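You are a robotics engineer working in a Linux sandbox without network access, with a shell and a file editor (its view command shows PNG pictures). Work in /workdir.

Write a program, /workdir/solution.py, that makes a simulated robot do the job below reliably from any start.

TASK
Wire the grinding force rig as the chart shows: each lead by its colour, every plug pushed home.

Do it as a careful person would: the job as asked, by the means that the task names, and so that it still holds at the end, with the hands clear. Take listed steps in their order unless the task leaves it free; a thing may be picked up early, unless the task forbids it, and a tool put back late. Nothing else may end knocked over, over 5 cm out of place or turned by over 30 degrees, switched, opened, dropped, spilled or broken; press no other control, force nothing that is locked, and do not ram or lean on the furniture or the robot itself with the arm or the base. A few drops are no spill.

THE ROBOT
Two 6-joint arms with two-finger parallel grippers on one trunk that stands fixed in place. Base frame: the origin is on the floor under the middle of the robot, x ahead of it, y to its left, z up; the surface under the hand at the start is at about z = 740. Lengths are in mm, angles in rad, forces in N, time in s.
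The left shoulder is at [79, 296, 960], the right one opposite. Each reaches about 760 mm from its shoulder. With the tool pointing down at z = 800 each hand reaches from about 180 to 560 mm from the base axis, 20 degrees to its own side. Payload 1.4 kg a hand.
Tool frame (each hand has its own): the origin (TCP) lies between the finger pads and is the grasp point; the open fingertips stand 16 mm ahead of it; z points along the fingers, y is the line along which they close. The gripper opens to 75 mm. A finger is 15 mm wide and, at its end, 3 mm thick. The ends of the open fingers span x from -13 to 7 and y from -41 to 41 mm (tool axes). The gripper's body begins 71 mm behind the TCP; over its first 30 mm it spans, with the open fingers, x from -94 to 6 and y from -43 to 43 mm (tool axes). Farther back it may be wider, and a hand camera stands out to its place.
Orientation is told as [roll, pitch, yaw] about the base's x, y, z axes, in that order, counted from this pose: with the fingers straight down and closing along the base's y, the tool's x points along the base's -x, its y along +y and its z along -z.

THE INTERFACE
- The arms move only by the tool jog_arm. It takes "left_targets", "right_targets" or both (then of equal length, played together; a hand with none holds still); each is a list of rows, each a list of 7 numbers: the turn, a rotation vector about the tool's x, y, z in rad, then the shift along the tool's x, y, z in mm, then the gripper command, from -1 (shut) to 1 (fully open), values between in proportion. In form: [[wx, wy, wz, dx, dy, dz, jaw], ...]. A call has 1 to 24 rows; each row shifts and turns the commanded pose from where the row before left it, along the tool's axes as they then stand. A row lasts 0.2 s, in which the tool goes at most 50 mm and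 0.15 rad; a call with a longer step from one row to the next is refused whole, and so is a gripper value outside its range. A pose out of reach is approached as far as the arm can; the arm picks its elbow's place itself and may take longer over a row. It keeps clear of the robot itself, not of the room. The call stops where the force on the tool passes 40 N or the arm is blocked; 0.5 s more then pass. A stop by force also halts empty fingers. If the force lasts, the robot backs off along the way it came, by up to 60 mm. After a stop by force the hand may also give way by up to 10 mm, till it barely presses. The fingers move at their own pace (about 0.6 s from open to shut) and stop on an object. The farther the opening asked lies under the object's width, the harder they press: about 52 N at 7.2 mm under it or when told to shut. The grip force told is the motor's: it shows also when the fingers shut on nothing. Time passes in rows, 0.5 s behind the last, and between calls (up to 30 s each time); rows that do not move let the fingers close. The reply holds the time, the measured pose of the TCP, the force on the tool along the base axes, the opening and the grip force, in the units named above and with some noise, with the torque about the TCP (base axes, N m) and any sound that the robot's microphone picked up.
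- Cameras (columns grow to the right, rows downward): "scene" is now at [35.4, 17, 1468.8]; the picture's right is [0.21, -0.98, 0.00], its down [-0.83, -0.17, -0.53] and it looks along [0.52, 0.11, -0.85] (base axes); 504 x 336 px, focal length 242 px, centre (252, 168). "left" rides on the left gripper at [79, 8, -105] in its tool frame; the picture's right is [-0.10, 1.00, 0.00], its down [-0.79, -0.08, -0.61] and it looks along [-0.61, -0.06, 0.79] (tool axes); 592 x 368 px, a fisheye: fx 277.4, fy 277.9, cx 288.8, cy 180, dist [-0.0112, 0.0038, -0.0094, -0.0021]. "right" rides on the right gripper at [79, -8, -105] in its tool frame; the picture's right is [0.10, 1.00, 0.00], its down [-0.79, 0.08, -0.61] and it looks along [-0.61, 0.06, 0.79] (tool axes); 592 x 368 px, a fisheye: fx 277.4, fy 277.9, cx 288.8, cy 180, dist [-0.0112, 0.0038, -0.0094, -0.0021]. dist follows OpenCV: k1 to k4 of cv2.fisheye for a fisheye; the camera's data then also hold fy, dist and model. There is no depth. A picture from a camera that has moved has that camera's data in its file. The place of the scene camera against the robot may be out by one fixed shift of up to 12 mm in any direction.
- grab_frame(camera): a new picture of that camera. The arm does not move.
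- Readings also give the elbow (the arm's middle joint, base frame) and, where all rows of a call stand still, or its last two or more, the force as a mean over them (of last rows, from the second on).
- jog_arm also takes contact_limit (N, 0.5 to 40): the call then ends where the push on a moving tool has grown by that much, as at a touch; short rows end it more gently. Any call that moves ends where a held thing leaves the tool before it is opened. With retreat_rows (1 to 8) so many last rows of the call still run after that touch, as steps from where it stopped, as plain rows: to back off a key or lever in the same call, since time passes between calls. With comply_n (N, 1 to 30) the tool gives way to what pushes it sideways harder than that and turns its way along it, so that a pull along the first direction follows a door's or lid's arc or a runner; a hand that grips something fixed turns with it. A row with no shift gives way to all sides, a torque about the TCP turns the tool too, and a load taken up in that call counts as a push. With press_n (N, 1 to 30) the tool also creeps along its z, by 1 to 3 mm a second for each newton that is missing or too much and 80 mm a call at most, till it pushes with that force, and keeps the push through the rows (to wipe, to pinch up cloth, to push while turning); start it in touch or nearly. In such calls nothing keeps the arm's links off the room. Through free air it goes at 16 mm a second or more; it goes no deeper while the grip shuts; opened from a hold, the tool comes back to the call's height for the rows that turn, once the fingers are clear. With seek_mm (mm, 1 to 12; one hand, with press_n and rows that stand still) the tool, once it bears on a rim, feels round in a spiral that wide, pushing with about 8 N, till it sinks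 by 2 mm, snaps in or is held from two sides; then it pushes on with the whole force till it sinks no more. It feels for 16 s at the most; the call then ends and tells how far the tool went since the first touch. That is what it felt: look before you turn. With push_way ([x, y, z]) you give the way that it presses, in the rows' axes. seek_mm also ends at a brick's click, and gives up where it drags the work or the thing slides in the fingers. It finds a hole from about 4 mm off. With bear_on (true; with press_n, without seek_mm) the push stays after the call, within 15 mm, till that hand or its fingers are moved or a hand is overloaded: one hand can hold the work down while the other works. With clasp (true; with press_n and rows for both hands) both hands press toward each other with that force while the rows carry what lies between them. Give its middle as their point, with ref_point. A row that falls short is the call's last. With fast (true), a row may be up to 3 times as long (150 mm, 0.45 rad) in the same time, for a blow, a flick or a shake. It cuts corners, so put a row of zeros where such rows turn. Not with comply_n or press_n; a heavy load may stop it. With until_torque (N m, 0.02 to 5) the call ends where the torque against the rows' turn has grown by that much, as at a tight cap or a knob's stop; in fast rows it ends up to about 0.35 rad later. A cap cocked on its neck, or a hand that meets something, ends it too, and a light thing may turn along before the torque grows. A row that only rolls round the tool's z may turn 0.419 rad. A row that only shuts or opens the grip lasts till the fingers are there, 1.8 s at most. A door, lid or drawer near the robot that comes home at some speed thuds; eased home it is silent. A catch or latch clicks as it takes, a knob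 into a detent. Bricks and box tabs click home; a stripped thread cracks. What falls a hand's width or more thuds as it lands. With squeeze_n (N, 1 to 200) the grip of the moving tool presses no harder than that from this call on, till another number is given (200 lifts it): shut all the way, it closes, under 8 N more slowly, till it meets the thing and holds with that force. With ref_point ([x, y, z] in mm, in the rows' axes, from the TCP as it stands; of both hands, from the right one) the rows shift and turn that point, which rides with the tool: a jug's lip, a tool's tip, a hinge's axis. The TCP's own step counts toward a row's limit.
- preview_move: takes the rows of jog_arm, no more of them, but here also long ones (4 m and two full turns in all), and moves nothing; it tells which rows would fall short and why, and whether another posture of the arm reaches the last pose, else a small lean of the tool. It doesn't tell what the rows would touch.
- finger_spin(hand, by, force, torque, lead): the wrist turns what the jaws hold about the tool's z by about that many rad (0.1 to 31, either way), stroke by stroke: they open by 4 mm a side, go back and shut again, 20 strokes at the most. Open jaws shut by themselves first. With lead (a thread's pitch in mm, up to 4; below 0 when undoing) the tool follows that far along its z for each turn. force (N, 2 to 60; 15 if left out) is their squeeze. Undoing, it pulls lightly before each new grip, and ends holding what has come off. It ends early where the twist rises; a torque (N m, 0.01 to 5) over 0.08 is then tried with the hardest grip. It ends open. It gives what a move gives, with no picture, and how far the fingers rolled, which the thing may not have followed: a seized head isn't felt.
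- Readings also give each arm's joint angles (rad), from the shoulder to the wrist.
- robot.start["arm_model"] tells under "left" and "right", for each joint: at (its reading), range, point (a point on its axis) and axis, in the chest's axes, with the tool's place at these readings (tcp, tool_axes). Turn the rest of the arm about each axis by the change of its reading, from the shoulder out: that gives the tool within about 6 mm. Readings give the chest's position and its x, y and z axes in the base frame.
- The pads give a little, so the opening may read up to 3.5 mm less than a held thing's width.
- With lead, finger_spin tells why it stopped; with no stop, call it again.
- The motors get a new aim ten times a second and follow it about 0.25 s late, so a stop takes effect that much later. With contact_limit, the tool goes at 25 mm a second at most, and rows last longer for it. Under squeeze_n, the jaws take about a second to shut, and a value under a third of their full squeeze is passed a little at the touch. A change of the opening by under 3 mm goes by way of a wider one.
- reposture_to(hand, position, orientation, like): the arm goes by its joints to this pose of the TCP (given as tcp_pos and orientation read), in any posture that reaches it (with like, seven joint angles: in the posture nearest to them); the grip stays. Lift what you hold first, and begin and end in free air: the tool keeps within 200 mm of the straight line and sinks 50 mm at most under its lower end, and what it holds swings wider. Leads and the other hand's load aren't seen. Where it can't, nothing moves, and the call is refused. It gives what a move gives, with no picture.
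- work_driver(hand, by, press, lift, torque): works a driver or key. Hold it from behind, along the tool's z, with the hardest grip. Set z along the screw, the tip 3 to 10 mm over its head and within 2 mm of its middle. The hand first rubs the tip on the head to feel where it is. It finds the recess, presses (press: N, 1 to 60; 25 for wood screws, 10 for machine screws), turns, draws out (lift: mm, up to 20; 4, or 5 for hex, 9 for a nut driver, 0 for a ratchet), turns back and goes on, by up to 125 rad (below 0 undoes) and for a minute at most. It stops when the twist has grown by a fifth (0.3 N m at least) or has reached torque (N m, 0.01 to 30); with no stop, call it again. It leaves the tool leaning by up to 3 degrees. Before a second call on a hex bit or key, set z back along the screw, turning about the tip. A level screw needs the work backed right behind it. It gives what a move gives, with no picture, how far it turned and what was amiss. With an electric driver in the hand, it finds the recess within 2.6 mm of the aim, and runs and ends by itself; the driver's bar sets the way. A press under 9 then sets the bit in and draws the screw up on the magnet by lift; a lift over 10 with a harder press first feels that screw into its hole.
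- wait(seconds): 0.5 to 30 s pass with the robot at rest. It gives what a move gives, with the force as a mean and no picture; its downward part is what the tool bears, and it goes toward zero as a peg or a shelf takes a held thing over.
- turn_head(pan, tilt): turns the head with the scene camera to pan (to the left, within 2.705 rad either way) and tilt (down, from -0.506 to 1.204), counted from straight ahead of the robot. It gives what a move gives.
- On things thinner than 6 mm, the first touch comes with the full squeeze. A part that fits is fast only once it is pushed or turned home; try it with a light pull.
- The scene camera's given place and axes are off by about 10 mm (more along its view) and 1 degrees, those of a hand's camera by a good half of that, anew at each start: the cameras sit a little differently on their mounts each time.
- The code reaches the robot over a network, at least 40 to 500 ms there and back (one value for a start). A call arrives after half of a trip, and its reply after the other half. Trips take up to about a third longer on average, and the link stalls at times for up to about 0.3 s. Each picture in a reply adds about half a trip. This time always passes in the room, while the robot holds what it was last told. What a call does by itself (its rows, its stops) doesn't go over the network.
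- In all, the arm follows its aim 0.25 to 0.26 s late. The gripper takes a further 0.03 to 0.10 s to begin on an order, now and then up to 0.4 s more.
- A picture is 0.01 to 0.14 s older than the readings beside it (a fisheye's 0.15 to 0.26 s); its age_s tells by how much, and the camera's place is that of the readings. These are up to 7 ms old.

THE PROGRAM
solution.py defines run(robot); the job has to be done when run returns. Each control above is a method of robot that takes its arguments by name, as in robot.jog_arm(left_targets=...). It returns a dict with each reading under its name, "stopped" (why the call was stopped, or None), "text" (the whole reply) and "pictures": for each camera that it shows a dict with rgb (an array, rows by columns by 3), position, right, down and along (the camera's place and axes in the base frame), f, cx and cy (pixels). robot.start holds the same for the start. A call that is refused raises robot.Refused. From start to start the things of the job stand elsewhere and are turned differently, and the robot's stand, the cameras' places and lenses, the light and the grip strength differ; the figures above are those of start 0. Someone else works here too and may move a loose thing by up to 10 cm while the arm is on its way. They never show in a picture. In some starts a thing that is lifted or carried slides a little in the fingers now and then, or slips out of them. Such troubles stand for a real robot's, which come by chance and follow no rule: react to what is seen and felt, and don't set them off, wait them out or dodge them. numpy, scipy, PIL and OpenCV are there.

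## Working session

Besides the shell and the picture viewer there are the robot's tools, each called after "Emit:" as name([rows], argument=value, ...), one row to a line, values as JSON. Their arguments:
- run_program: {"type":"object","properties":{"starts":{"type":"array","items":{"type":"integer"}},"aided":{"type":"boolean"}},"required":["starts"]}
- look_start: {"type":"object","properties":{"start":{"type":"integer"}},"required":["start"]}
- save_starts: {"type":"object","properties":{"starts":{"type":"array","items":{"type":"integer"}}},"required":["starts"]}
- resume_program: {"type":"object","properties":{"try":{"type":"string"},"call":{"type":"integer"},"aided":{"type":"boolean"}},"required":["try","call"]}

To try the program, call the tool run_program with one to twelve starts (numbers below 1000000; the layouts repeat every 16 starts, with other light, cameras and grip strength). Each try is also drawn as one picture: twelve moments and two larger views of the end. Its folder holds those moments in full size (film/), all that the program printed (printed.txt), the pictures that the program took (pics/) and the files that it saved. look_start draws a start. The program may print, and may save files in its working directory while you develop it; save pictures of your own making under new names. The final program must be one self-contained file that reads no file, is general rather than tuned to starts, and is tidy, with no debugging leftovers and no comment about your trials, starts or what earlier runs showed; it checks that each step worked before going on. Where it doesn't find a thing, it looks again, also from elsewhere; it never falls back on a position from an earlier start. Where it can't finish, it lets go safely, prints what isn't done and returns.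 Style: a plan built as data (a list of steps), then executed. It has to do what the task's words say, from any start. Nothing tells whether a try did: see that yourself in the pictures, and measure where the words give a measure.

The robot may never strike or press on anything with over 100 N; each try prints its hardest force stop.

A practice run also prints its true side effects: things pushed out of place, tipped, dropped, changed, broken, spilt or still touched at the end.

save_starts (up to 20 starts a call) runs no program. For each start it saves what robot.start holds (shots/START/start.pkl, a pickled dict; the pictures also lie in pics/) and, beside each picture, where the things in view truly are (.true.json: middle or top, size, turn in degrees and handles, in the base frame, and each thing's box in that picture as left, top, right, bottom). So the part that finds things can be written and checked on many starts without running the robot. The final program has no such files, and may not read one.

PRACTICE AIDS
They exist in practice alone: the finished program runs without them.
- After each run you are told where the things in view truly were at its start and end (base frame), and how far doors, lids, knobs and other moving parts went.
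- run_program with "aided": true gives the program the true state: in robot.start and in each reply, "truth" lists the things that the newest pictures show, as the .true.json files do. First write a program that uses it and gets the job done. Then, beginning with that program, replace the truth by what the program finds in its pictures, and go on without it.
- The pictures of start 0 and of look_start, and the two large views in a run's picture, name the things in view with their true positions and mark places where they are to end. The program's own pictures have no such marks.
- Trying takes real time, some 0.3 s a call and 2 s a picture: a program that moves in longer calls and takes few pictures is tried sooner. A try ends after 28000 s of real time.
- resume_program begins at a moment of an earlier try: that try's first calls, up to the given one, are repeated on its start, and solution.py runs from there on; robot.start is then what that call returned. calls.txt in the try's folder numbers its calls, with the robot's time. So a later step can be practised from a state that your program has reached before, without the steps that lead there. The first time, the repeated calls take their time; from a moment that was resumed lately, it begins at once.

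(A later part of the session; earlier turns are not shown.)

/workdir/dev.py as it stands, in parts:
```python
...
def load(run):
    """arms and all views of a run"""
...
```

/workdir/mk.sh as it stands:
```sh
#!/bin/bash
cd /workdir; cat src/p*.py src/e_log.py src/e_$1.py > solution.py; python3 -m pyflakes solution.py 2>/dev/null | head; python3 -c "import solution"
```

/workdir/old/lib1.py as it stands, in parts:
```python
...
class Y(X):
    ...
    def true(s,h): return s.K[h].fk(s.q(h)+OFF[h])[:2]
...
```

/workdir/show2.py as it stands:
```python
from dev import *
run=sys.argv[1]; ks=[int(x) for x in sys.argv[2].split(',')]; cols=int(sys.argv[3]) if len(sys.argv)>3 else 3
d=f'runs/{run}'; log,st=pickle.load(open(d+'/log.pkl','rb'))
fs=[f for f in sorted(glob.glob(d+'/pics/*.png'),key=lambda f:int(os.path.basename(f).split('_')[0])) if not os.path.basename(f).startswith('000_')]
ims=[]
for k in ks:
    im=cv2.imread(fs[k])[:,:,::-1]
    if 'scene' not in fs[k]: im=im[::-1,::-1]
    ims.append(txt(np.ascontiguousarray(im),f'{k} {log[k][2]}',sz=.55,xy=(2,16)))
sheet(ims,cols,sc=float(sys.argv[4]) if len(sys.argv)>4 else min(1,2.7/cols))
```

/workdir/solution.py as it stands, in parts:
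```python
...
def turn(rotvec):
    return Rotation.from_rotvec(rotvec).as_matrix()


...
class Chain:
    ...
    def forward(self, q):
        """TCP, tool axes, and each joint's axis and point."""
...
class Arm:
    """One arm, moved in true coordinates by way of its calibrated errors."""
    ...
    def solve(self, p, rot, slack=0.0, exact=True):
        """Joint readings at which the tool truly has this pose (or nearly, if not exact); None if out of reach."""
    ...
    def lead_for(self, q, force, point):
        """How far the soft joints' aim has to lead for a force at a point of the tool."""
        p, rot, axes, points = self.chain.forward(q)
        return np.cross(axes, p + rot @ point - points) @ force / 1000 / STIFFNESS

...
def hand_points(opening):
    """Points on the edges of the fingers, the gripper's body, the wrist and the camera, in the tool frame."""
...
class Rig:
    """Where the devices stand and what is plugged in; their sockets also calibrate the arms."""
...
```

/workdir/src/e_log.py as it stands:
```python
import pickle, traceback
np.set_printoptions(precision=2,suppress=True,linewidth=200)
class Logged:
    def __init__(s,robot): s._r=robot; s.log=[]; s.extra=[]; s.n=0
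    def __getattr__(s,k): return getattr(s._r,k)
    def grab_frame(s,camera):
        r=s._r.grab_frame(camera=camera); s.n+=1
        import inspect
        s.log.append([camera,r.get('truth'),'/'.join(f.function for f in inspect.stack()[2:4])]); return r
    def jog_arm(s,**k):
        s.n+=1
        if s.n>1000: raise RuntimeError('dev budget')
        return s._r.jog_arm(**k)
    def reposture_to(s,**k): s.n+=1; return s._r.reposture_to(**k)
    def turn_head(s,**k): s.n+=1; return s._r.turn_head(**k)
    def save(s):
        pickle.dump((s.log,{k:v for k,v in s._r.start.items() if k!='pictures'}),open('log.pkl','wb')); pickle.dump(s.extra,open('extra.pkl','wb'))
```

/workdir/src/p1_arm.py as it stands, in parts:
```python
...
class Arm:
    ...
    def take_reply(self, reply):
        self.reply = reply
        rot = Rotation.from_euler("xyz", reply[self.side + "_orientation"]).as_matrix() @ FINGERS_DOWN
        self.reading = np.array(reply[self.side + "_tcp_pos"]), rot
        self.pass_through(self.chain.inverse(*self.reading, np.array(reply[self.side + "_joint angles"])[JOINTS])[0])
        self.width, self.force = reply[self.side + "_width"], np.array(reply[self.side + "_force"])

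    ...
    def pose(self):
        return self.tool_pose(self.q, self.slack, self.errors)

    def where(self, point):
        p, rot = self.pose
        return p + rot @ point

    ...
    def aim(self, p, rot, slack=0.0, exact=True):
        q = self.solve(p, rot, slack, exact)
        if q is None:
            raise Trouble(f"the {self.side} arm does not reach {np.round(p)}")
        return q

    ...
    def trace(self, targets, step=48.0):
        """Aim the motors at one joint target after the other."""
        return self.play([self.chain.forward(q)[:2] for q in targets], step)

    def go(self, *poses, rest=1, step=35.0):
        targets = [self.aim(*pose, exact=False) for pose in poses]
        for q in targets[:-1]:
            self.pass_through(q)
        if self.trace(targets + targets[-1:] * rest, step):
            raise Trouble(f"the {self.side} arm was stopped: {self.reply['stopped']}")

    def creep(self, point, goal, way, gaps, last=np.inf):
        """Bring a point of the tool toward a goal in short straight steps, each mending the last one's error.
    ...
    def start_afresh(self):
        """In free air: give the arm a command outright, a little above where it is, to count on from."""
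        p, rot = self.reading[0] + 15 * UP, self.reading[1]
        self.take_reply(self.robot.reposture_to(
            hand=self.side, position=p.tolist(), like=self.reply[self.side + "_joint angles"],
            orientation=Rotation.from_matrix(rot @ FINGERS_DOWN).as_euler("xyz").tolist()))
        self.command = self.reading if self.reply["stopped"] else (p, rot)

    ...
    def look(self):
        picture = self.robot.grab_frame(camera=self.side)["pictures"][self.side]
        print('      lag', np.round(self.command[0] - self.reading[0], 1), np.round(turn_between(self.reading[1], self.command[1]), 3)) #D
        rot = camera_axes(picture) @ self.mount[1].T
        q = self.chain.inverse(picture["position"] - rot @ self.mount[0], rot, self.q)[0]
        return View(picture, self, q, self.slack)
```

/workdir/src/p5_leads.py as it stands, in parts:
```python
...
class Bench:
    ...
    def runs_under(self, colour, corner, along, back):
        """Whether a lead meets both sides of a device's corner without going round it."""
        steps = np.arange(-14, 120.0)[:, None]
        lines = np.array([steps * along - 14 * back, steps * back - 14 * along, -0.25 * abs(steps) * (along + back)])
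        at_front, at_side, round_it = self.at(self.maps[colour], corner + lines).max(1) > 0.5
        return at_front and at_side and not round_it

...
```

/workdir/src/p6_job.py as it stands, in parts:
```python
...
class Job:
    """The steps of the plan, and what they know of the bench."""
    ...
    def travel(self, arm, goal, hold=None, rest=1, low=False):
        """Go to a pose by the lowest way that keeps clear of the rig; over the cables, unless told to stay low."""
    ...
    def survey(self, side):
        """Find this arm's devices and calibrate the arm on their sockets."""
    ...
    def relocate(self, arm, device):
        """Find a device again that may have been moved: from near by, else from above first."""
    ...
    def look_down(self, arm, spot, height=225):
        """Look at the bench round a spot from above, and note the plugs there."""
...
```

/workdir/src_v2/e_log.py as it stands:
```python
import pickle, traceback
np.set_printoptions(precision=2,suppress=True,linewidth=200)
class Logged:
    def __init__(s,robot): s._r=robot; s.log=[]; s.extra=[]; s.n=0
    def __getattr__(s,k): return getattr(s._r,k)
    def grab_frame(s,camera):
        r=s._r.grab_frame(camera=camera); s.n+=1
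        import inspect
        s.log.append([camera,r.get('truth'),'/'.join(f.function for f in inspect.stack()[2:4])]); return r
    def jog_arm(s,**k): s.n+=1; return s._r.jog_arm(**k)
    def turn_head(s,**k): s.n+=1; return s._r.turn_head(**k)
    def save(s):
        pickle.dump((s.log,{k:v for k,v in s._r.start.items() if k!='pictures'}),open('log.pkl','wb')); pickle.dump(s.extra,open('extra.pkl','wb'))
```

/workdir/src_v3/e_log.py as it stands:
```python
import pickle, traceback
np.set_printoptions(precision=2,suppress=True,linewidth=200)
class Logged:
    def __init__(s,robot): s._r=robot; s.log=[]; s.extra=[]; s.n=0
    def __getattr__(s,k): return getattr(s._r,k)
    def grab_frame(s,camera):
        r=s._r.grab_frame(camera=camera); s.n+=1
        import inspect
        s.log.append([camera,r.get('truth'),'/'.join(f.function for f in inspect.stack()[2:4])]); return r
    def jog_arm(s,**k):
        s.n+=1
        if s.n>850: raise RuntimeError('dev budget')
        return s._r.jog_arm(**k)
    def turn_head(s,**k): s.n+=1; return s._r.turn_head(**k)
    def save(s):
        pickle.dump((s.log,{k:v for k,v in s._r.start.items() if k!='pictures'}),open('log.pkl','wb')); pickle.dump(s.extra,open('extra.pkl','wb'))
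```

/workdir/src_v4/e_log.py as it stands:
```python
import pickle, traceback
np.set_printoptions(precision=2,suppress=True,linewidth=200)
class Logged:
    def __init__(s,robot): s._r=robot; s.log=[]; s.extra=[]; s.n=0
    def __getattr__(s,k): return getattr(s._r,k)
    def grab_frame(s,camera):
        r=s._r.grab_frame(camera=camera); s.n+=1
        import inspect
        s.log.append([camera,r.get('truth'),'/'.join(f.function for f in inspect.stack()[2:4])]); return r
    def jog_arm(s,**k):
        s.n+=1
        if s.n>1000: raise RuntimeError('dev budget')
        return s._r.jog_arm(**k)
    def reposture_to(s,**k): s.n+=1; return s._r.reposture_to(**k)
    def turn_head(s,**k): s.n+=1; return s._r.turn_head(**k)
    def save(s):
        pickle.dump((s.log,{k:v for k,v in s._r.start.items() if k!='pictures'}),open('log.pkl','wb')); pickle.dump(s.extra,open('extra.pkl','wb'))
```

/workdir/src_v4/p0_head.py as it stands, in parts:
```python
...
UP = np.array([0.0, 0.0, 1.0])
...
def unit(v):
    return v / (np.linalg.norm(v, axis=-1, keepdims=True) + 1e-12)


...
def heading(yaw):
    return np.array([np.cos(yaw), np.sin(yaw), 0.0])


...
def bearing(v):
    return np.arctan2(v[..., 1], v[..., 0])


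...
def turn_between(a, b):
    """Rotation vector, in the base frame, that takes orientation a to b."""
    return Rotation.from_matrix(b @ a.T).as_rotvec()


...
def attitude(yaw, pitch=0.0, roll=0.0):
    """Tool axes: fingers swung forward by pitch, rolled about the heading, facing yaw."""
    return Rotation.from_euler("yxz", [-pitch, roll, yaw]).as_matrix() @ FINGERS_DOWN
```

View /workdir/v/a.png

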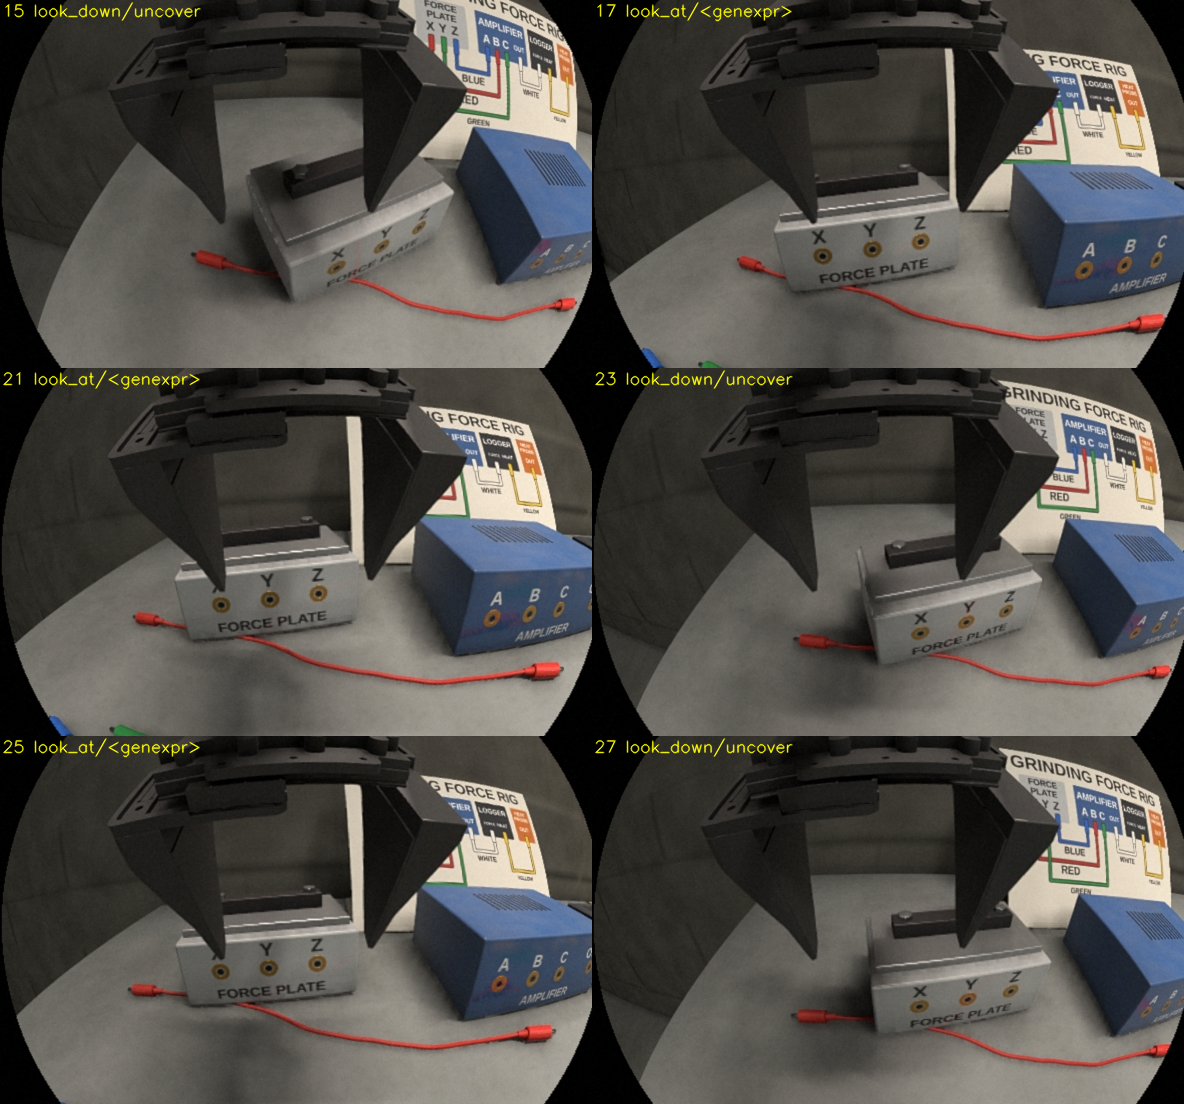

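```bash
cd /workdir && python3 - <<'E'
import json,glob
for s in (4,5):
    f=sorted(glob.glob(f'shots/{s}/pics/*scene*.true.json')+glob.glob(f'shots/{s}/*scene*.true.json'))[0]
    d=json.load(open(f))
    for t in (d if isinstance(d,list) else d.get('things',d)):
        print(t)
    print()
E
cat runs/042_start52/printed.txt | tail -5; ls runs/042_start52; grep -v lag runs/042_start68/trace.txt | grep -v "nudge" | head -40
```

```text
{'name': 'red lead', 'centre': [523.0, 335.0, 742.0], 'corners': [[560.0, 514.0, 746.0], [486.0, 157.0, 746.0], [486.0, 157.0, 746.0], [560.0, 514.0, 746.0]], 'top_z': 746.0, 'box': [213, 134, 256, 159]}
{'name': 'red plug', 'centre': [565.0, 536.0, 746.0], 'size': [14.0, 14.0, 50.0], 'yaw': -11.0, 'tilt': 90, 'foot_top_z': [737.0, 756.0]}
{'name': 'red plug', 'centre': [481.0, 135.0, 746.0], 'size': [14.0, 14.0, 50.0], 'yaw': -12.0, 'tilt': 90, 'foot_top_z': [737.0, 756.0], 'box': [256, 158, 267, 164]}
{'name': 'green lead', 'centre': [419.0, 265.0, 742.0], 'corners': [[420.0, 447.0, 746.0], [418.0, 83.0, 746.0], [418.0, 83.0, 746.0], [420.0, 447.0, 746.0]], 'top_z': 746.0, 'box': [187, 152, 269, 178]}
{'name': 'green plug', 'centre': [420.0, 469.0, 746.0], 'size': [14.0, 14.0, 50.0], 'yaw': 0.0, 'tilt': 90, 'foot_top_z': [737.0, 756.0]}
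{'name': 'green plug', 'centre': [418.0, 60.0, 746.0], 'size': [14.0, 14.0, 50.0], 'yaw': 0.0, 'tilt': 90, 'foot_top_z': [737.0, 756.0], 'box': [269, 176, 281, 182]}
{'name': 'blue lead', 'centre': [354.0, 337.0, 742.0], 'corners': [[388.0, 516.0, 746.0], [319.0, 158.0, 746.0], [319.0, 158.0, 746.0], [388.0, 516.0, 746.0]], 'top_z': 746.0, 'box': [169, 154, 242, 194]}
{'name': 'blue plug', 'centre': [392.0, 538.0, 746.0], 'size': [14.0, 14.0, 50.0], 'yaw': -11.0, 'tilt': 90, 'foot_top_z': [737.0, 756.0]}
{'name': 'blue plug', 'centre': [315.0, 136.0, 746.0], 'size': [14.0, 14.0, 50.0], 'yaw': -11.0, 'tilt': 90, 'foot_top_z': [737.0, 756.0], 'box': [242, 193, 254, 200]}
{'name': 'white lead', 'centre': [350.0, -122.0, 742.0], 'corners': [[344.0, -1.0, 746.0], [344.0, -1.0, 746.0], [357.0, -244.0, 746.0], [357.0, -244.0, 746.0]], 'top_z': 746.0, 'box': [286, 201, 353, 219]}
{'name': 'white plug', 'centre': [343.0, 22.0, 746.0], 'size': [14.0, 14.0, 50.0], 'yaw': 3.0, 'tilt': 90, 'foot_top_z': [737.0, 756.0], 'box': [273, 196, 286, 202]}
{'name': 'white plug', 'centre': [358.0, -267.0, 746.0], 'size': [14.0, 14.0, 50.0], 'yaw': 3.0, 'tilt': 90, 'foot_top_z': [737.0, 756.0], 'box': [353, 218, 367, 224]}
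{'name': 'yellow lead', 'centre': [385.0, -54.0, 742.0], 'corners': [[376.0, 67.0, 746.0], [376.0, 67.0, 746.0], [393.0, -176.0, 746.0], [393.0, -176.0, 746.0]], 'top_z': 746.0, 'box': [271, 188, 328, 204]}
{'name': 'yellow plug', 'centre': [375.0, 90.0, 746.0], 'size': [14.0, 14.0, 50.0], 'yaw': 4.0, 'tilt': 90, 'foot_top_z': [737.0, 756.0], 'box': [258, 184, 271, 189]}
{'name': 'yellow plug', 'centre': [394.0, -199.0, 746.0], 'size': [14.0, 14.0, 50.0], 'yaw': 4.0, 'tilt': 90, 'foot_top_z': [737.0, 756.0]}
{'name': 'logger', 'centre': [576.0, -83.0, 782.0], 'size': [150.0, 120.0, 85.0], 'yaw': -87.0, 'tilt': 0, 'foot_top_z': [740.0, 825.0], 'box': [301, 131, 328, 149]}

{'name': 'red lead', 'centre': [469.0, 192.0, 742.0], 'corners': [[469.0, 374.0, 746.0], [469.0, 10.0, 746.0], [469.0, 10.0, 746.0], [469.0, 374.0, 746.0]], 'top_z': 746.0, 'box': [190, 169, 271, 183]}
{'name': 'red plug', 'centre': [469.0, 396.0, 746.0], 'size': [14.0, 14.0, 50.0], 'yaw': 0.0, 'tilt': 90, 'foot_top_z': [737.0, 756.0]}
{'name': 'red plug', 'centre': [469.0, -13.0, 746.0], 'size': [14.0, 14.0, 50.0], 'yaw': 0.0, 'tilt': 90, 'foot_top_z': [737.0, 756.0], 'box': [271, 181, 282, 185]}
{'name': 'green lead', 'centre': [339.0, 17.0, 744.0], 'corners': [[304.0, 191.0, 747.0], [304.0, 191.0, 747.0], [362.0, -162.0, 746.0], [362.0, -162.0, 746.0]], 'top_z': 747.0, 'box': [220, 204, 311, 217]}
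{'name': 'green plug', 'centre': [296.0, 213.0, 747.0], 'size': [14.0, 14.0, 50.0], 'yaw': 19.0, 'tilt': 90, 'foot_top_z': [737.0, 756.0], 'box': [207, 210, 220, 214]}
{'name': 'green plug', 'centre': [366.0, -184.0, 746.0], 'size': [14.0, 14.0, 50.0], 'yaw': 11.0, 'tilt': 90, 'foot_top_z': [737.0, 756.0], 'box': [311, 211, 324, 215]}
{'name': 'blue lead', 'centre': [366.0, 200.0, 742.0], 'corners': [[403.0, 374.0, 746.0], [304.0, 30.0, 746.0], [304.0, 30.0, 746.0], [403.0, 374.0, 746.0]], 'top_z': 746.0, 'box': [185, 182, 260, 219]}
{'name': 'blue plug', 'centre': [407.0, 397.0, 746.0], 'size': [14.0, 14.0, 50.0], 'yaw': -10.0, 'tilt': 90, 'foot_top_z': [737.0, 756.0]}
{'name': 'blue plug', 'centre': [296.0, 9.0, 746.0], 'size': [14.0, 14.0, 50.0], 'yaw': -20.0, 'tilt': 90, 'foot_top_z': [737.0, 756.0], 'box': [260, 218, 271, 225]}
{'name': 'white lead', 'centre': [496.0, -350.0, 742.0], 'corners': [[486.0, -228.0, 746.0], [486.0, -228.0, 746.0], [506.0, -471.0, 746.0], [506.0, -471.0, 746.0]], 'top_z': 746.0}
{'name': 'white plug', 'centre': [485.0, -205.0, 746.0], 'size': [14.0, 14.0, 50.0], 'yaw': 5.0, 'tilt': 90, 'foot_top_z': [737.0, 756.0]}
{'name': 'white plug', 'centre': [508.0, -494.0, 746.0], 'size': [14.0, 14.0, 50.0], 'yaw': 5.0, 'tilt': 90, 'foot_top_z': [737.0, 756.0], 'box': [388, 192, 401, 196]}
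{'name': 'yellow lead', 'centre': [355.0, -251.0, 742.0], 'corners': [[326.0, -132.0, 746.0], [326.0, -132.0, 746.0], [384.0, -369.0, 746.0], [384.0, -369.0, 746.0]], 'top_z': 746.0, 'box': [304, 216, 362, 222]}
{'name': 'yellow plug', 'centre': [320.0, -110.0, 746.0], 'size': [14.0, 14.0, 50.0], 'yaw': 14.0, 'tilt': 90, 'foot_top_z': [737.0, 756.0], 'box': [291, 219, 304, 223]}
{'name': 'yellow plug', 'centre': [389.0, -391.0, 746.0], 'size': [14.0, 14.0, 50.0], 'yaw': 14.0, 'tilt': 90, 'foot_top_z': [737.0, 756.0]}
{'name': 'force plate', 'centre': [599.0, 230.0, 789.0], 'size': [170.0, 110.0, 99.0], 'yaw': -82.0, 'tilt': 0, 'foot_top_z': [740.0, 839.0], 'box': [209, 133, 247, 162]}

    job=Job(robot); job.survey('left'); job.search('left'); job.uncover('red'); job.connect('red'); job.connect('red')
                                                            ~~~~~~~~~~~^^^^^^^
  File "solution.py", line 1482, in uncover
    raise Trouble(f"the {device} stands on the {colour} lead")
<run_path>.Trouble: the force plate stands on the red lead
calls.txt
extra.pkl
film
film.png
log.pkl
pics
printed.txt
solution.py
trace.txt
left 8 14 [0.27 0.37 0.38 0.96] {'force plate': array([558.34, 355.88,   0.58]), 'amplifier': array([524.61, 122.05,  -0.01])}
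{'red': [([479.0, 134.0], -100, 0.71), ([560.0, 534.0], 80, 0.66)], 'green': [([417.0, 467.0], 90, 0.69), ([417.0, 58.0], -90, 0.68)], 'blue': [([313.0, 133.0], -102, 0.76), ([389.0, 537.0], 80, 0.74)], 'white': [([340.0, 19.0], 91, 0.83)], 'yellow': [([375.0, 83.0], 91, 0.66), ([393.0, -202.0], -88, 0.64), ([386.0, 14.0], -74, 0.44)]}
   UNDER force plate -1 0.11 pic 11
      ! 39 stopped in row 2 (left hand): the force on the tool passed its limit at 40 N (the readings are from after the stop); the commanded pose is now the measured one
   relocate force plate
   moved [ 0.19  8.28 -0.05]
   UNDER force plate -1 0.11 pic 15
   relocate force plate
   moved [ 3.74 20.08 -0.14]
   UNDER force plate -1 0.11 pic 19
      ! 83 stopped in row 2 (left hand): the arm was blocked (hand on something outside); the commanded pose is now the measured one
   relocate force plate
   moved [-1.26 -0.74 -0.  ]
   UNDER force plate -1 0.11 pic 23
      ! 106 stopped in row 2 (left hand): the arm was blocked; the commanded pose is now the measured one
   relocate force plate
   moved [ 5.26 14.47 -0.1 ]
   UNDER force plate -1 0.11 pic 27
      ! 128 stopped in row 2 (left hand): the arm was blocked (hand on something outside); the commanded pose is now the measured one
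   relocate force plate
   moved [ 1.44  8.14 -0.08]
   UNDER force plate -1 0.0501106788266385 pic 31
      ! 150 stopped in row 2 (left hand): the arm was blocked (hand on something outside); the commanded pose is now the measured one
   relocate force plate
   moved [ 0.11 -0.04  0.  ]
   UNDER force plate -1 0.052081622076875 pic 35
      ! 173 stopped in row 2 (left hand): the arm was blocked (hand on something outside); the commanded pose is now the measured one
   relocate force plate
   moved [ 0.01 -0.11 -0.  ]
```

```bash
cd /workdir && python3 show2.py 042_start52 3,11 1 2.0
```

```text
(no output)
```

View /workdir/v/a.png

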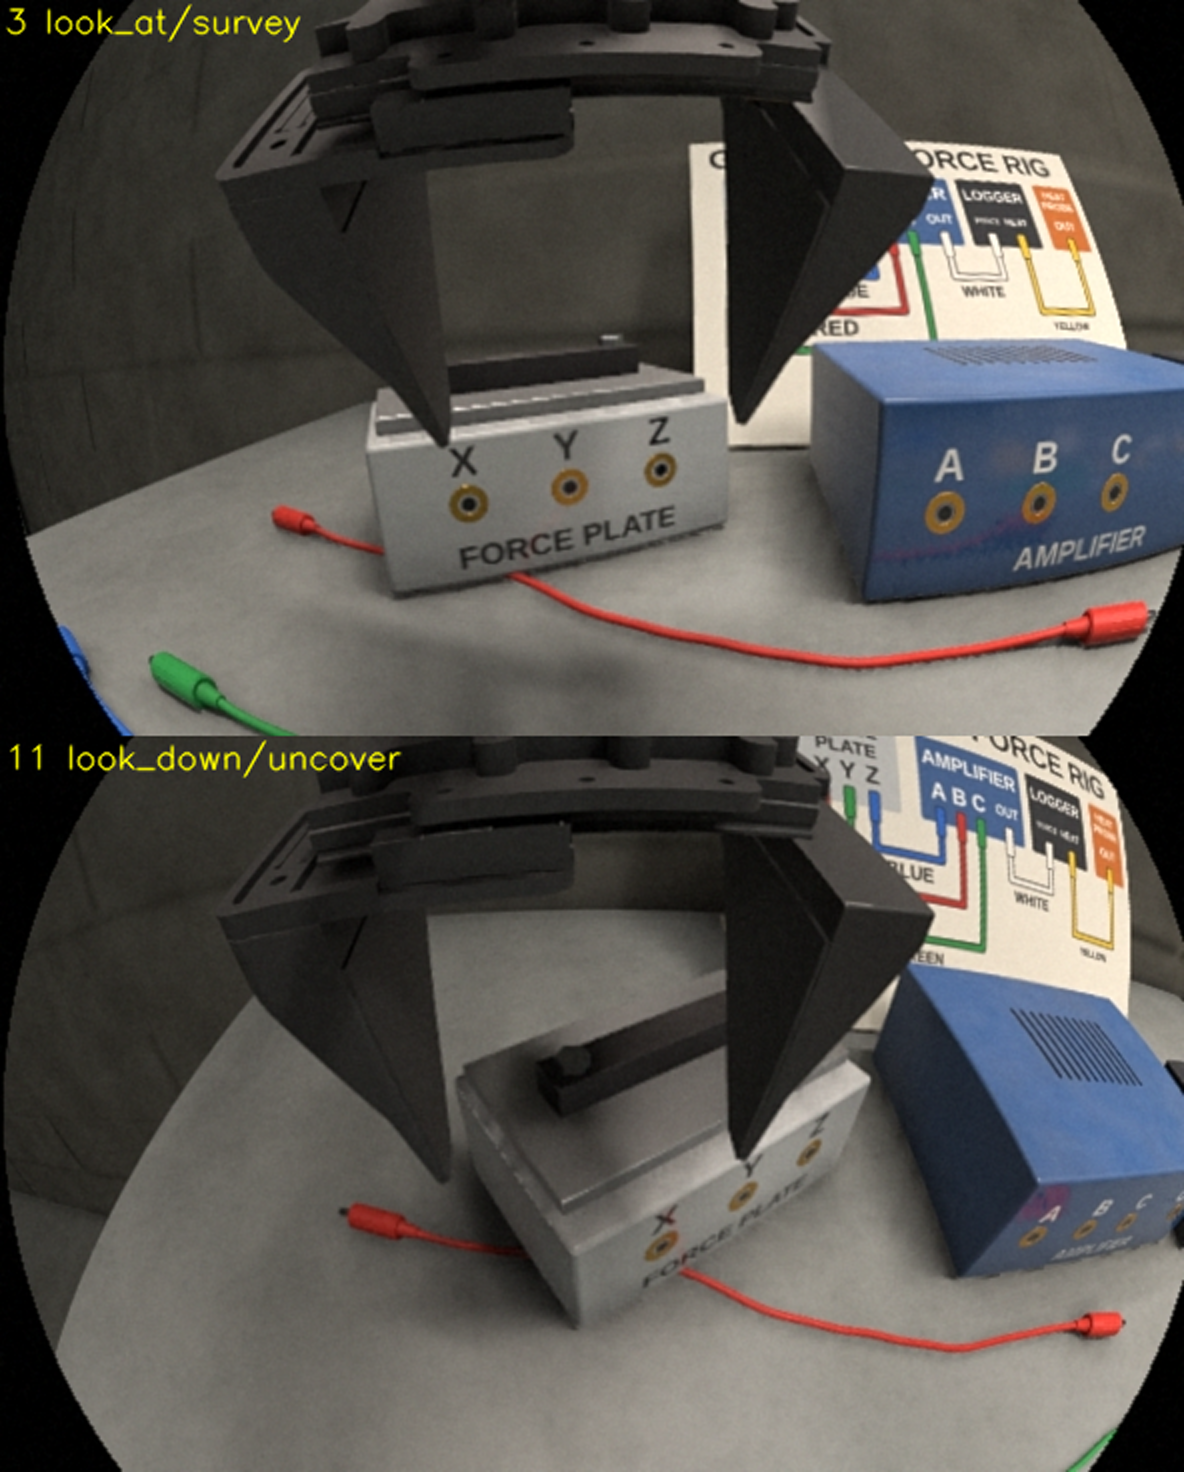

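```bash
cd /workdir && cat > src/e_push.py <<'E'
def _exp(robot):
    job=Job(robot); job.survey('left'); arm=job.arms['left']; rig=job.rig; dev='force plate'
    first=rig.poses[dev].copy()
    c0=rig.corner(dev,-1)
    job.look_down(arm,c0[0]+6*UP)
    for step in range(3):
        corner,along,back=rig.corner(dev,-1)
        way=unit(back+0.6*along)
        spot=corner+50*UP
        rot=attitude(bearing(way),1.05); tip=np.array([0,0,16.])
        arm.opening=14.0
        job.travel(arm,(spot-25*way-rot@tip,rot))
        arm.creep(tip,spot,way,(15,8,2,-3))
        arm.look()
        for force in (10,16,20,22,24,26,28,30,30,30):
            r=robot.jog_arm(left_targets=[[0,0,0,0,0,0,arm.opening/37.5-1]]*2,press_n=force,push_way=(arm.reading[1].T@way).tolist(),bear_on=True)
            arm.take_reply(r)
            d=arm.where(tip)-spot
            print('  ',force,r['time'],round(d@way,1),d-(d@way)*way,arm.force,turn_between(rot,arm.pose[1]),arm.width,r['stopped'])
            print('      ',[l for l in r['text'].split('\n') if ':' not in l[:22]])
            if d@way>22 or r['stopped']: break
        arm.look()
        arm.command=arm.reading
        arm.go((arm.pose[0]-45*way,rot))
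        arm.start_afresh()
        job.relocate(arm,dev)
        c=rig.corner(dev,-1)[0]-c0[0]
        print('pose',rig.poses[dev]-first,'corner',c@c0[1],c@c0[2], 'centre', rig.poses[dev][:2]+55*heading(rig.poses[dev][2])[:2]-first[:2]-55*heading(first[2])[:2])
        under=job.look_down(arm,rig.corner(dev,-1)[0]+6*UP).runs_under('red',*rig.corner(dev,-1)); print('pic',len(robot.log)-1,under)
        if not under: break
def run(robot):
    robot=Logged(robot); import sys; robot.out=sys.stdout;  sys.stdout=open('trace.txt','w',buffering=1)
    try: _exp(robot)
    except Exception: traceback.print_exc()
    robot.save(); sys.stdout=robot.out
E
./mk.sh push
```

```text
(no output)
```

Emit:
run_program(starts=[4], aided=true)

```text
start 4: the program ran to its end; ended at 105 s after 91 calls; force stops 3, the hardest at 40 N; side effects: none; picture: runs/043_start4/film.png
truly, at the start (base frame, mm): red lead middle [523.0, 335.0, 742.0]; red plug middle [565.0, 536.0, 746.0], turned -11.0 degrees; red plug middle [481.0, 135.0, 746.0], turned -12.0 degrees; green lead middle [419.0, 265.0, 742.0]; green plug middle [420.0, 469.0, 746.0], turned 0.0 degrees; green plug middle [418.0, 60.0, 746.0], turned 0.0 degrees; blue lead middle [354.0, 337.0, 742.0]; blue plug middle [392.0, 538.0, 746.0], turned -11.0 degrees; blue plug middle [315.0, 136.0, 746.0], turned -11.0 degrees; white lead middle [350.0, -122.0, 742.0]; white plug middle [343.0, 22.0, 746.0], turned 3.0 degrees; white plug middle [358.0, -267.0, 746.0], turned 3.0 degrees; yellow lead middle [385.0, -54.0, 742.0]; yellow plug middle [375.0, 90.0, 746.0], turned 4.0 degrees; yellow plug middle [394.0, -199.0, 746.0], turned 4.0 degrees; logger middle [576.0, -83.0, 782.0], turned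 -87.0 degrees
truly, at the end (base frame, mm): red lead middle [523.0, 335.0, 742.0]; red plug middle [565.0, 536.0, 746.0], turned -12.0 degrees; red plug middle [481.0, 135.0, 746.0], turned -12.0 degrees; green lead middle [419.0, 265.0, 742.0]; green plug middle [420.0, 469.0, 746.0], turned 0.0 degrees; green plug middle [418.0, 60.0, 746.0], turned 0.0 degrees; blue lead middle [354.0, 337.0, 742.0]; blue plug middle [392.0, 538.0, 746.0], turned -11.0 degrees; blue plug middle [315.0, 136.0, 746.0], turned -11.0 degrees; white lead middle [350.0, -122.0, 742.0]; white plug middle [343.0, 22.0, 746.0], turned 3.0 degrees; white plug middle [358.0, -267.0, 746.0], turned 3.0 degrees; yellow lead middle [385.0, -54.0, 742.0]; yellow plug middle [375.0, 90.0, 746.0], turned 4.0 degrees; yellow plug middle [394.0, -199.0, 746.0], turned 4.0 degrees; force plate middle [608.0, 388.0, 790.0], turned -56.0 degrees
```

```bash
cd /workdir && grep -v lag runs/043_start4/trace.txt | cut -c1-260 | head -70; python3 show2.py 043_start4 9,10 2
```

```text
left 8 14 [0.28 0.33 0.35 0.39] {'force plate': array([560.1 , 355.87,   0.58]), 'amplifier': array([526.2 , 121.86,  -0.01])}
   10 37.6 -0.3 [ 0.14 -3.79 -7.64] [-5.5 -2.2  2.7] [-0.01  0.03 -0.01] 14.4 None
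       ['left_still pressing with: 10', "left joints allow a turn about the tool's z of: [1.92, -2.269]"]
   16 38.5 0.9 [  0.2   -5.53 -13.58] [-9.4 -1.6  4.2] [-0.03  0.06 -0.01] 14.8 None
       ['left_still pressing with: 16', "left joints allow a turn about the tool's z of: [1.92, -2.094]"]
   20 39.5 0.7 [  0.22  -6.09 -25.39] [-9.4 -1.8  2.7] [-0.04  0.11  0.  ] 14.8 None
       ['left_still pressing with: 20', "left joints allow a turn about the tool's z of: [1.92, -2.094]"]
   22 40.5 1.2 [  0.26  -6.92 -36.6 ] [-12.1  -2.6   2.2] [-0.06  0.17  0.01] 15.1 None
       ['left_still pressing with: 22', "left joints allow a turn about the tool's z of: [1.92, -2.094]"]
   24 41.4 1.4 [  0.26  -7.08 -42.09] [-21.9  -3.8  12.2] [-0.07  0.21  0.02] 15.5 None
       ['left_still pressing with: 24', "left joints allow a turn about the tool's z of: [1.92, -2.094]"]
   26 42.4 2.0 [  0.28  -7.59 -42.68] [-26.5  -2.4  16.9] [-0.08  0.24  0.02] 15.8 None
       ['left_still pressing with: 26', "left joints allow a turn about the tool's z of: [1.92, -2.094]"]
   28 43.4 2.3 [  0.29  -7.97 -43.03] [-27.8  -3.4  17.7] [-0.09  0.27  0.02] 16.2 None
       ['left_still pressing with: 28', "left joints allow a turn about the tool's z of: [1.92, -2.094]"]
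   30 44.4 2.6 [  0.31  -8.3  -43.39] [-29.8  -3.6  20. ] [-0.09  0.31  0.02] 16.6 None
       ['left_still pressing with: 30', "left joints allow a turn about the tool's z of: [1.92, -2.094]"]
   30 45.3 -3.4 [  0.28  -7.7  -43.26] [-2.  -0.5  1.2] [-0.1   0.36  0.03] 16.6 stopped in row 2 (left hand): the force on the tool passed its limit at 40 N (the readings are from after the stop); the commanded pose is now the measured one
       ["left joints allow a turn about the tool's z of: [1.92, -2.269]", 'stopped in row 2 (left hand): the force on the tool passed its limit at 40 N (the readings are from after the stop); the commanded pose is now the measured one']
   relocate force plate
   moved [0.06 1.39 0.  ]
pose [0.06 1.39 0.  ] corner -1.1288639883277563 0.705588684686223 centre [0.02 1.44]
pic 14 True
   10 64.5 -1.0 [ 0.11 -2.85 -8.01] [-5.8 -1.1  2.2] [-0.01  0.03 -0.01] 13.7 None
       ['left_still pressing with: 10', "left joints allow a turn about the tool's z of: [1.92, -2.269]"]
   16 65.5 1.3 [  0.23  -5.98 -15.69] [-11.   -1.7   5.4] [-0.03  0.06 -0.01] 14.0 None
       ['left_still pressing with: 16', "left joints allow a turn about the tool's z of: [1.92, -2.094]"]
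   20 66.5 -2.2 [  0.26  -6.83 -22.55] [ 0.3  0.6 -0.5] [-0.04  0.1  -0.  ] 13.7 stopped in row 2 (left hand): the force on the tool passed its limit at 40 N (the readings are from after the stop); the commanded pose is now the measured one
       ["left joints allow a turn about the tool's z of: [1.92, -2.269]", 'stopped in row 2 (left hand): the force on the tool passed its limit at 40 N (the readings are from after the stop); the commanded pose is now the measured one']
   relocate force plate
   moved [ 0.23  0.07 -0.  ]
pose [0.29 1.46 0.  ] corner -1.0632610501909476 0.964151714871703 centre [0.26 1.5 ]
pic 20 True
   10 85.2 -0.4 [  0.13  -3.48 -10.37] [-5.1 -1.8  0.8] [-0.01  0.03 -0.  ] 14.0 None
       ['left_still pressing with: 10', "left joints allow a turn about the tool's z of: [1.92, -2.269]"]
   16 86.2 1.1 [  0.23  -6.04 -16.63] [-9.8 -1.3  4.6] [-0.03  0.07 -0.  ] 14.4 None
       ['left_still pressing with: 16', "left joints allow a turn about the tool's z of: [1.92, -2.094]"]
   20 87.2 1.0 [  0.25  -6.6  -28.03] [-9.7 -1.3  3.8] [-0.04  0.11  0.01] 14.4 None
       ['left_still pressing with: 20', "left joints allow a turn about the tool's z of: [1.92, -2.094]"]
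   22 88.1 1.0 [  0.27  -7.17 -39.42] [-12.2  -1.2   4.1] [-0.06  0.17  0.02] 14.8 None
       ['left_still pressing with: 22', "left joints allow a turn about the tool's z of: [1.92, -2.094]"]
   24 89.1 1.7 [  0.28  -7.47 -42.4 ] [-24.   -2.3  15. ] [-0.07  0.2   0.02] 15.1 None
       ['left_still pressing with: 24', "left joints allow a turn about the tool's z of: [1.92, -2.094]"]
   26 90.1 2.1 [  0.3   -7.89 -42.83] [-27.6  -3.1  20. ] [-0.08  0.23  0.02] 15.5 None
       ['left_still pressing with: 26', "left joints allow a turn about the tool's z of: [1.92, -2.094]"]
   28 91.0 2.8 [  0.3   -8.03 -43.41] [-29.7  -2.8  20.8] [-0.09  0.26  0.02] 15.8 None
       ['left_still pressing with: 28', "left joints allow a turn about the tool's z of: [1.92, -2.094]"]
   30 92.0 3.4 [  0.31  -8.08 -43.4 ] [-30.4  -3.6  21.2] [-0.09  0.3   0.03] 15.8 None
       ['left_still pressing with: 30', "left joints allow a turn about the tool's z of: [1.92, -2.094]"]
   30 93.0 -1.0 [  0.26  -6.98 -42.34] [-0.8  1.2  1. ] [-0.09  0.34  0.03] 15.8 stopped in row 2 (left hand): the force on the tool passed its limit at 40 N (the readings are from after the stop); the commanded pose is now the measured one
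       ["left joints allow a turn about the tool's z of: [1.92, -2.269]", 'stopped in row 2 (left hand): the force on the tool passed its limit at 40 N (the readings are from after the stop); the commanded pose is now the measured one']
   relocate force plate
   moved [ 0.45  0.16 -0.01]
pose [ 0.74  1.62 -0.01] corner -0.9477105740449331 2.019847269446576 centre [0.92 1.34]
pic 26 True
```

View /workdir/v/a.png

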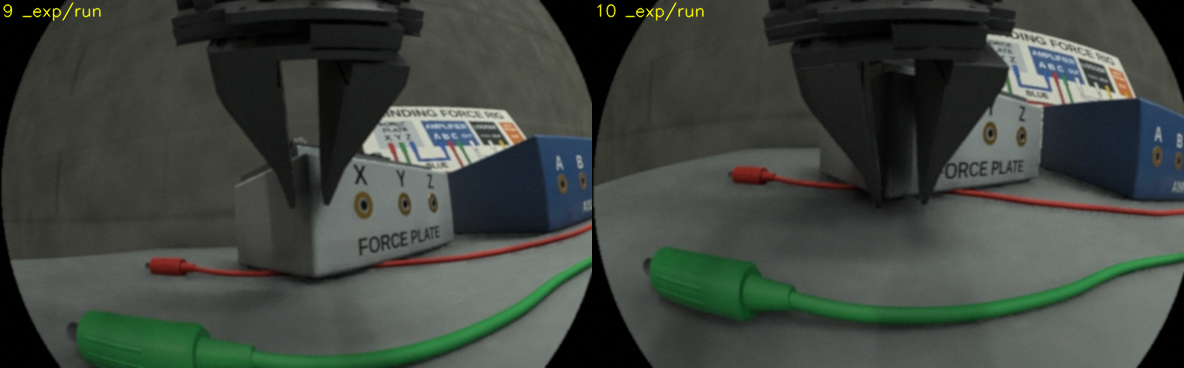

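```bash
cd /workdir && cat dev.py | head -30; cat > t_st.py <<'E'
from dev import *
import solution as S
from solution import *
st=pickle.load(open('shots/4/start.pkl','rb'))
class R: start=st
arm=Arm(R,'left')
pose=np.array([560.1,355.87,0.58]); rig=Rig(); rig.poses['force plate']=pose
corner,along,back=rig.corner('force plate',-1)
tip=np.array([0,0,16.])
def rep(name,spot,rot,F):
    q=arm.solve(spot-rot@tip,rot)
    if q is None: print(name,'unreachable'); return
    q2=q+arm.lead_for(q,F,tip); p,r=arm.chain.forward(q)[:2]; p2,r2=arm.chain.forward(q2)[:2]
    low=(spot-rot@tip+hand_points(14)@rot.T)[:,2].min()-740
    print(name,'q',q,'dq',q2-q,'dp',p2-p,round(np.linalg.norm(p2-p)),'dr',round(np.linalg.norm(turn_between(r,r2)),2),'low',round(low),'wrist',arm.chain.forward(q)[3][3:])
rep('old',corner+28*along+55*UP,attitude(bearing(back),1.1),22*unit(back-.33*along))
way=unit(back+.6*along)
for pitch in (1.05,1.2):
  for up in (0,.3,-.3): rep(f'V {pitch} {up}',corner+50*UP,attitude(bearing(way),pitch),28*unit(way+up*UP))
for pitch in (1.3,1.45):
  for roll in (1.57,-1.57):
    for up in (0,.3): rep(f'H {pitch} {roll} {up}',corner+15*along+55*UP,attitude(bearing(way),pitch)@turn(UP*roll),28*unit(way+up*UP))
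E
python3 t_st.py | tr -d '\n' | sed 's/\(old\|V 1\|H 1\)/\n\1/g'
```

```text
import sys,glob,json,pickle,os,re,time
sys.path.insert(0,'/workdir')
os.environ['OMP_NUM_THREADS']='1';os.environ['OPENBLAS_NUM_THREADS']='1'
import numpy as np,cv2
np.set_printoptions(precision=2,suppress=True,linewidth=200)
for _f in sorted(glob.glob('/workdir/src/p*.py')): exec(compile(open(_f).read(),_f,'exec'))
def loadpic(f):
    p=json.load(open(f[:-4]+'.json')); p['rgb']=cv2.imread(f)[:,:,::-1].copy()
    for k in('position','right','down','along'): p[k]=np.array(p[k])
    return p
class Fake: pass
def load(run):
    """arms and all views of a run"""
    d=f'/workdir/runs/{run}'
    log,st=pickle.load(open(d+'/log.pkl','rb'))
    st=dict(st); st['pictures']={c:loadpic(f'{d}/pics/000_{c}.png') for c in('left','right','scene')}
    rb=Fake(); rb.start=st; arms={s:Arm(rb,s) for s in('left','right')}
    fs=[f for f in sorted(glob.glob(d+'/pics/*.png'),key=lambda f:int(os.path.basename(f).split('_')[0])) if not os.path.basename(f).startswith('000_')]
    views=[]
    for f,l in zip(fs,log):
        p=loadpic(f); c=l[0]
        if c=='scene': v=View(p)
        else:
            a=arms[c]; rot=camera_axes(p)@a.mount[1].T
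            a.pass_through(a.chain.inverse(p['position']-rot@a.mount[0],rot,a.chain.home)[0]); v=View(p,a,a.q,a.slack)
        v.tag=l[2]; v.truth=l[1]; v.file=f; v.cam=c; views.append(v)
    return arms,views
def sheet(ims,cols,name='a',sc=1):
    H=max(i.shape[0] for i in ims);W=max(i.shape[1] for i in ims);o=[]
    for i in ims:

old q [-0.07  0.62  2.29 -0.82  2.02  0.25] dq [-0.08 -0.03 -0.07 -0.23  0.18 -0.03] dp [25.97 72.17 86.79] 116 dr 0.41 low 18 wrist [[346.38 320.79 950.93] [430.   326.95 948.75] [437.07 342.77 898.71]]
V 1.05 0 q [-0.37  0.58  2.34 -0.82  1.29 -0.17] dq [ 0.04 -0.06 -0.13 -0.44 -0.06 -0.  ] dp [ 85.69   0.5  167.73] 188 dr 0.63 low 19 wrist [[318.75 399.06 953.88] [396.98 429.1  950.25] [409.01 423.17 899.02]]
V 1.05 0.3 q [-0.37  0.58  2.34 -0.82  1.29 -0.17] dq [ 0.04 -0.1  -0.16 -0.58 -0.07 -0.  ] dp [ 88.39  -0.23 232.63] 249 dr 0.84 low 19 wrist [[318.75 399.06 953.88] [396.98 429.1  950.25] [409.01 423.17 899.02]]
V 1.05 -0.3 q [-0.37  0.58  2.34 -0.82  1.29 -0.17] dq [ 0.04 -0.01 -0.09 -0.26 -0.04  0.  ] dp [66.2  -1.8  89.25] 111 dr 0.37 low 19 wrist [[318.75 399.06 953.88] [396.98 429.1  950.25] [409.01 423.17 899.02]]
V 1.2 0 q [-0.38  0.68  2.42 -1.16  1.25 -0.13] dq [ 0.04 -0.06 -0.12 -0.35 -0.04 -0.  ] dp [ 68.28  -0.46 144.15] 160 dr 0.54 low -1 wrist [[296.76 395.45 921.75] [374.06 426.7  930.91] [393.45 422.53 881.81]]
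V 1.2 0.3 q [-0.38  0.68  2.42 -1.16  1.25 -0.13] dq [ 0.04 -0.1  -0.15 -0.51 -0.05 -0.  ] dp [ 69.48  -1.46 210.8 ] 222 dr 0.76 low -1 wrist [[296.76 395.45 921.75] [374.06 426.7  930.91] [393.45 422.53 881.81]]
V 1.2 -0.3 q [-0.38  0.68  2.42 -1.16  1.25 -0.13] dq [ 0.04 -0.01 -0.09 -0.16 -0.02  0.  ] dp [49.63 -3.43 65.79] 82 dr 0.27 low -1 wrist [[296.76 395.45 921.75] [374.06 426.7  930.91] [393.45 422.53 881.81]]
H 1.3 1.57 0 unreachable
H 1.3 1.57 0.3 unreachable
H 1.3 -1.57 0 q [-0.49  0.95  2.36 -1.45  1.14  1.44] dq [ 0.03 -0.05 -0.1  -0.17  0.1   0.03] dp [42.75 19.38 84.73] 97 dr 0.32 low 32 wrist [[282.7  418.52 861.99] [355.21 457.19 878.8 ] [379.37 453.27 831.84]]
H 1.3 -1.57 0.3 q [-0.49  0.95  2.36 -1.45  1.14  1.44] dq [ 0.03 -0.09 -0.12 -0.33  0.07  0.06] dp [ 42.9   15.27 145.75] 153 dr 0.53 low 32 wrist [[282.7  418.52 861.99] [355.21 457.19 878.8 ] [379.37 453.27 831.84]]
H 1.45 1.57 0 unreachable
H 1.45 1.57 0.3 unreachable
H 1.45 -1.57 0 unreachable
H 1.45 -1.57 0.3 unreachable
```

```bash
cd /workdir && cat > src/e_push.py <<'E'
def _exp(robot):
    job=Job(robot); job.survey('left'); arm=job.arms['left']; rig=job.rig; dev='force plate'
    first=rig.poses[dev].copy()
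    c0=rig.corner(dev,-1)
    job.look_down(arm,c0[0]+6*UP)
    jog=robot.jog_arm
    for step in range(2):
        corner,along,back=rig.corner(dev,-1)
        way=unit(back+0.5*along)
        spot=corner+48*UP
        rot=attitude(bearing(way),1.05); tip=np.array([0,0,16.])
        arm.opening=14.0
        job.travel(arm,(spot-25*way-rot@tip,rot))
        arm.creep(tip,spot,way,(15,8,2,-3))
        q=arm.aim(spot+3*way-rot@tip,rot,arm.slack)
        up=0.05; p0=arm.where(tip)
        for force in (4,8,12,16,18,20,22,24,26,28,30,30,30,30,30,30,30):
            robot.jog_arm=lambda **k: jog(press_n=force,push_way=(arm.command[1].T@way).tolist(),bear_on=True,**k)
            stop=arm.trace([q+arm.lead_for(q,force*(way+up*UP),tip)]*2)
            robot.jog_arm=jog
            d=arm.where(tip)-p0
            up=np.clip(up-0.01*d[2],-0.3,0.3)
            print('  ',force,arm.reply['time'],round(d@way,1),d-(d@way)*way,arm.force,turn_between(rot,arm.pose[1]),arm.width,round(up,2),stop)
            if d@way>25 or stop or d[2]>15: break
        arm.look()
        if not stop:
            arm.trace([q+arm.lead_for(q,f*(way+up*UP),tip) for f in np.linspace(force,0,8)])
            print('relaxed',arm.where(tip)-p0,arm.force)
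        arm.go((arm.pose[0]-45*way,rot))
        arm.start_afresh()
        job.relocate(arm,dev)
        c=rig.corner(dev,-1)[0]-c0[0]
        print('pose',rig.poses[dev]-first,'corner',c@c0[1],c@c0[2], 'centre', rig.poses[dev][:2]+55*heading(rig.poses[dev][2])[:2]-first[:2]-55*heading(first[2])[:2])
        under=job.look_down(arm,rig.corner(dev,-1)[0]+6*UP).runs_under('red',*rig.corner(dev,-1)); print('pic',len(robot.log)-1,under)
        if not under: break
def run(robot):
    robot=Logged(robot); import sys; robot.out=sys.stdout;  sys.stdout=open('trace.txt','w',buffering=1)
    try: _exp(robot)
    except Exception: traceback.print_exc()
    robot.save(); sys.stdout=robot.out
E
./mk.sh push
```

```text
(no output)
```

Emit:
run_program(starts=[4], aided=true)

```text
start 4: the program ran to its end; ended at 97 s after 82 calls; force stops 1, the hardest at 40 N; side effects: none; picture: runs/044_start4/film.png
truly, at the start (base frame, mm): red lead middle [523.0, 335.0, 742.0]; red plug middle [565.0, 536.0, 746.0], turned -11.0 degrees; red plug middle [481.0, 135.0, 746.0], turned -12.0 degrees; green lead middle [419.0, 265.0, 742.0]; green plug middle [420.0, 469.0, 746.0], turned 0.0 degrees; green plug middle [418.0, 60.0, 746.0], turned 0.0 degrees; blue lead middle [354.0, 337.0, 742.0]; blue plug middle [392.0, 538.0, 746.0], turned -11.0 degrees; blue plug middle [315.0, 136.0, 746.0], turned -11.0 degrees; white lead middle [350.0, -122.0, 742.0]; white plug middle [343.0, 22.0, 746.0], turned 3.0 degrees; white plug middle [358.0, -267.0, 746.0], turned 3.0 degrees; yellow lead middle [385.0, -54.0, 742.0]; yellow plug middle [375.0, 90.0, 746.0], turned 4.0 degrees; yellow plug middle [394.0, -199.0, 746.0], turned 4.0 degrees; logger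 middle [576.0, -83.0, 782.0], turned -87.0 degrees
truly, at the end (base frame, mm): red lead middle [523.0, 336.0, 742.0]; red plug middle [565.0, 536.0, 746.0], turned -12.0 degrees; red plug middle [481.0, 135.0, 746.0], turned -12.0 degrees; green lead middle [419.0, 265.0, 742.0]; green plug middle [420.0, 469.0, 746.0], turned 0.0 degrees; green plug middle [418.0, 60.0, 746.0], turned 0.0 degrees; blue lead middle [354.0, 337.0, 742.0]; blue plug middle [392.0, 538.0, 746.0], turned -11.0 degrees; blue plug middle [315.0, 136.0, 746.0], turned -11.0 degrees; white lead middle [350.0, -122.0, 742.0]; white plug middle [343.0, 22.0, 746.0], turned 3.0 degrees; white plug middle [358.0, -267.0, 746.0], turned 3.0 degrees; yellow lead middle [385.0, -54.0, 742.0]; yellow plug middle [375.0, 90.0, 746.0], turned 4.0 degrees; yellow plug middle [394.0, -199.0, 746.0], turned 4.0 degrees; force plate middle [616.0, 397.0, 790.0], turned -64.0 degrees
```

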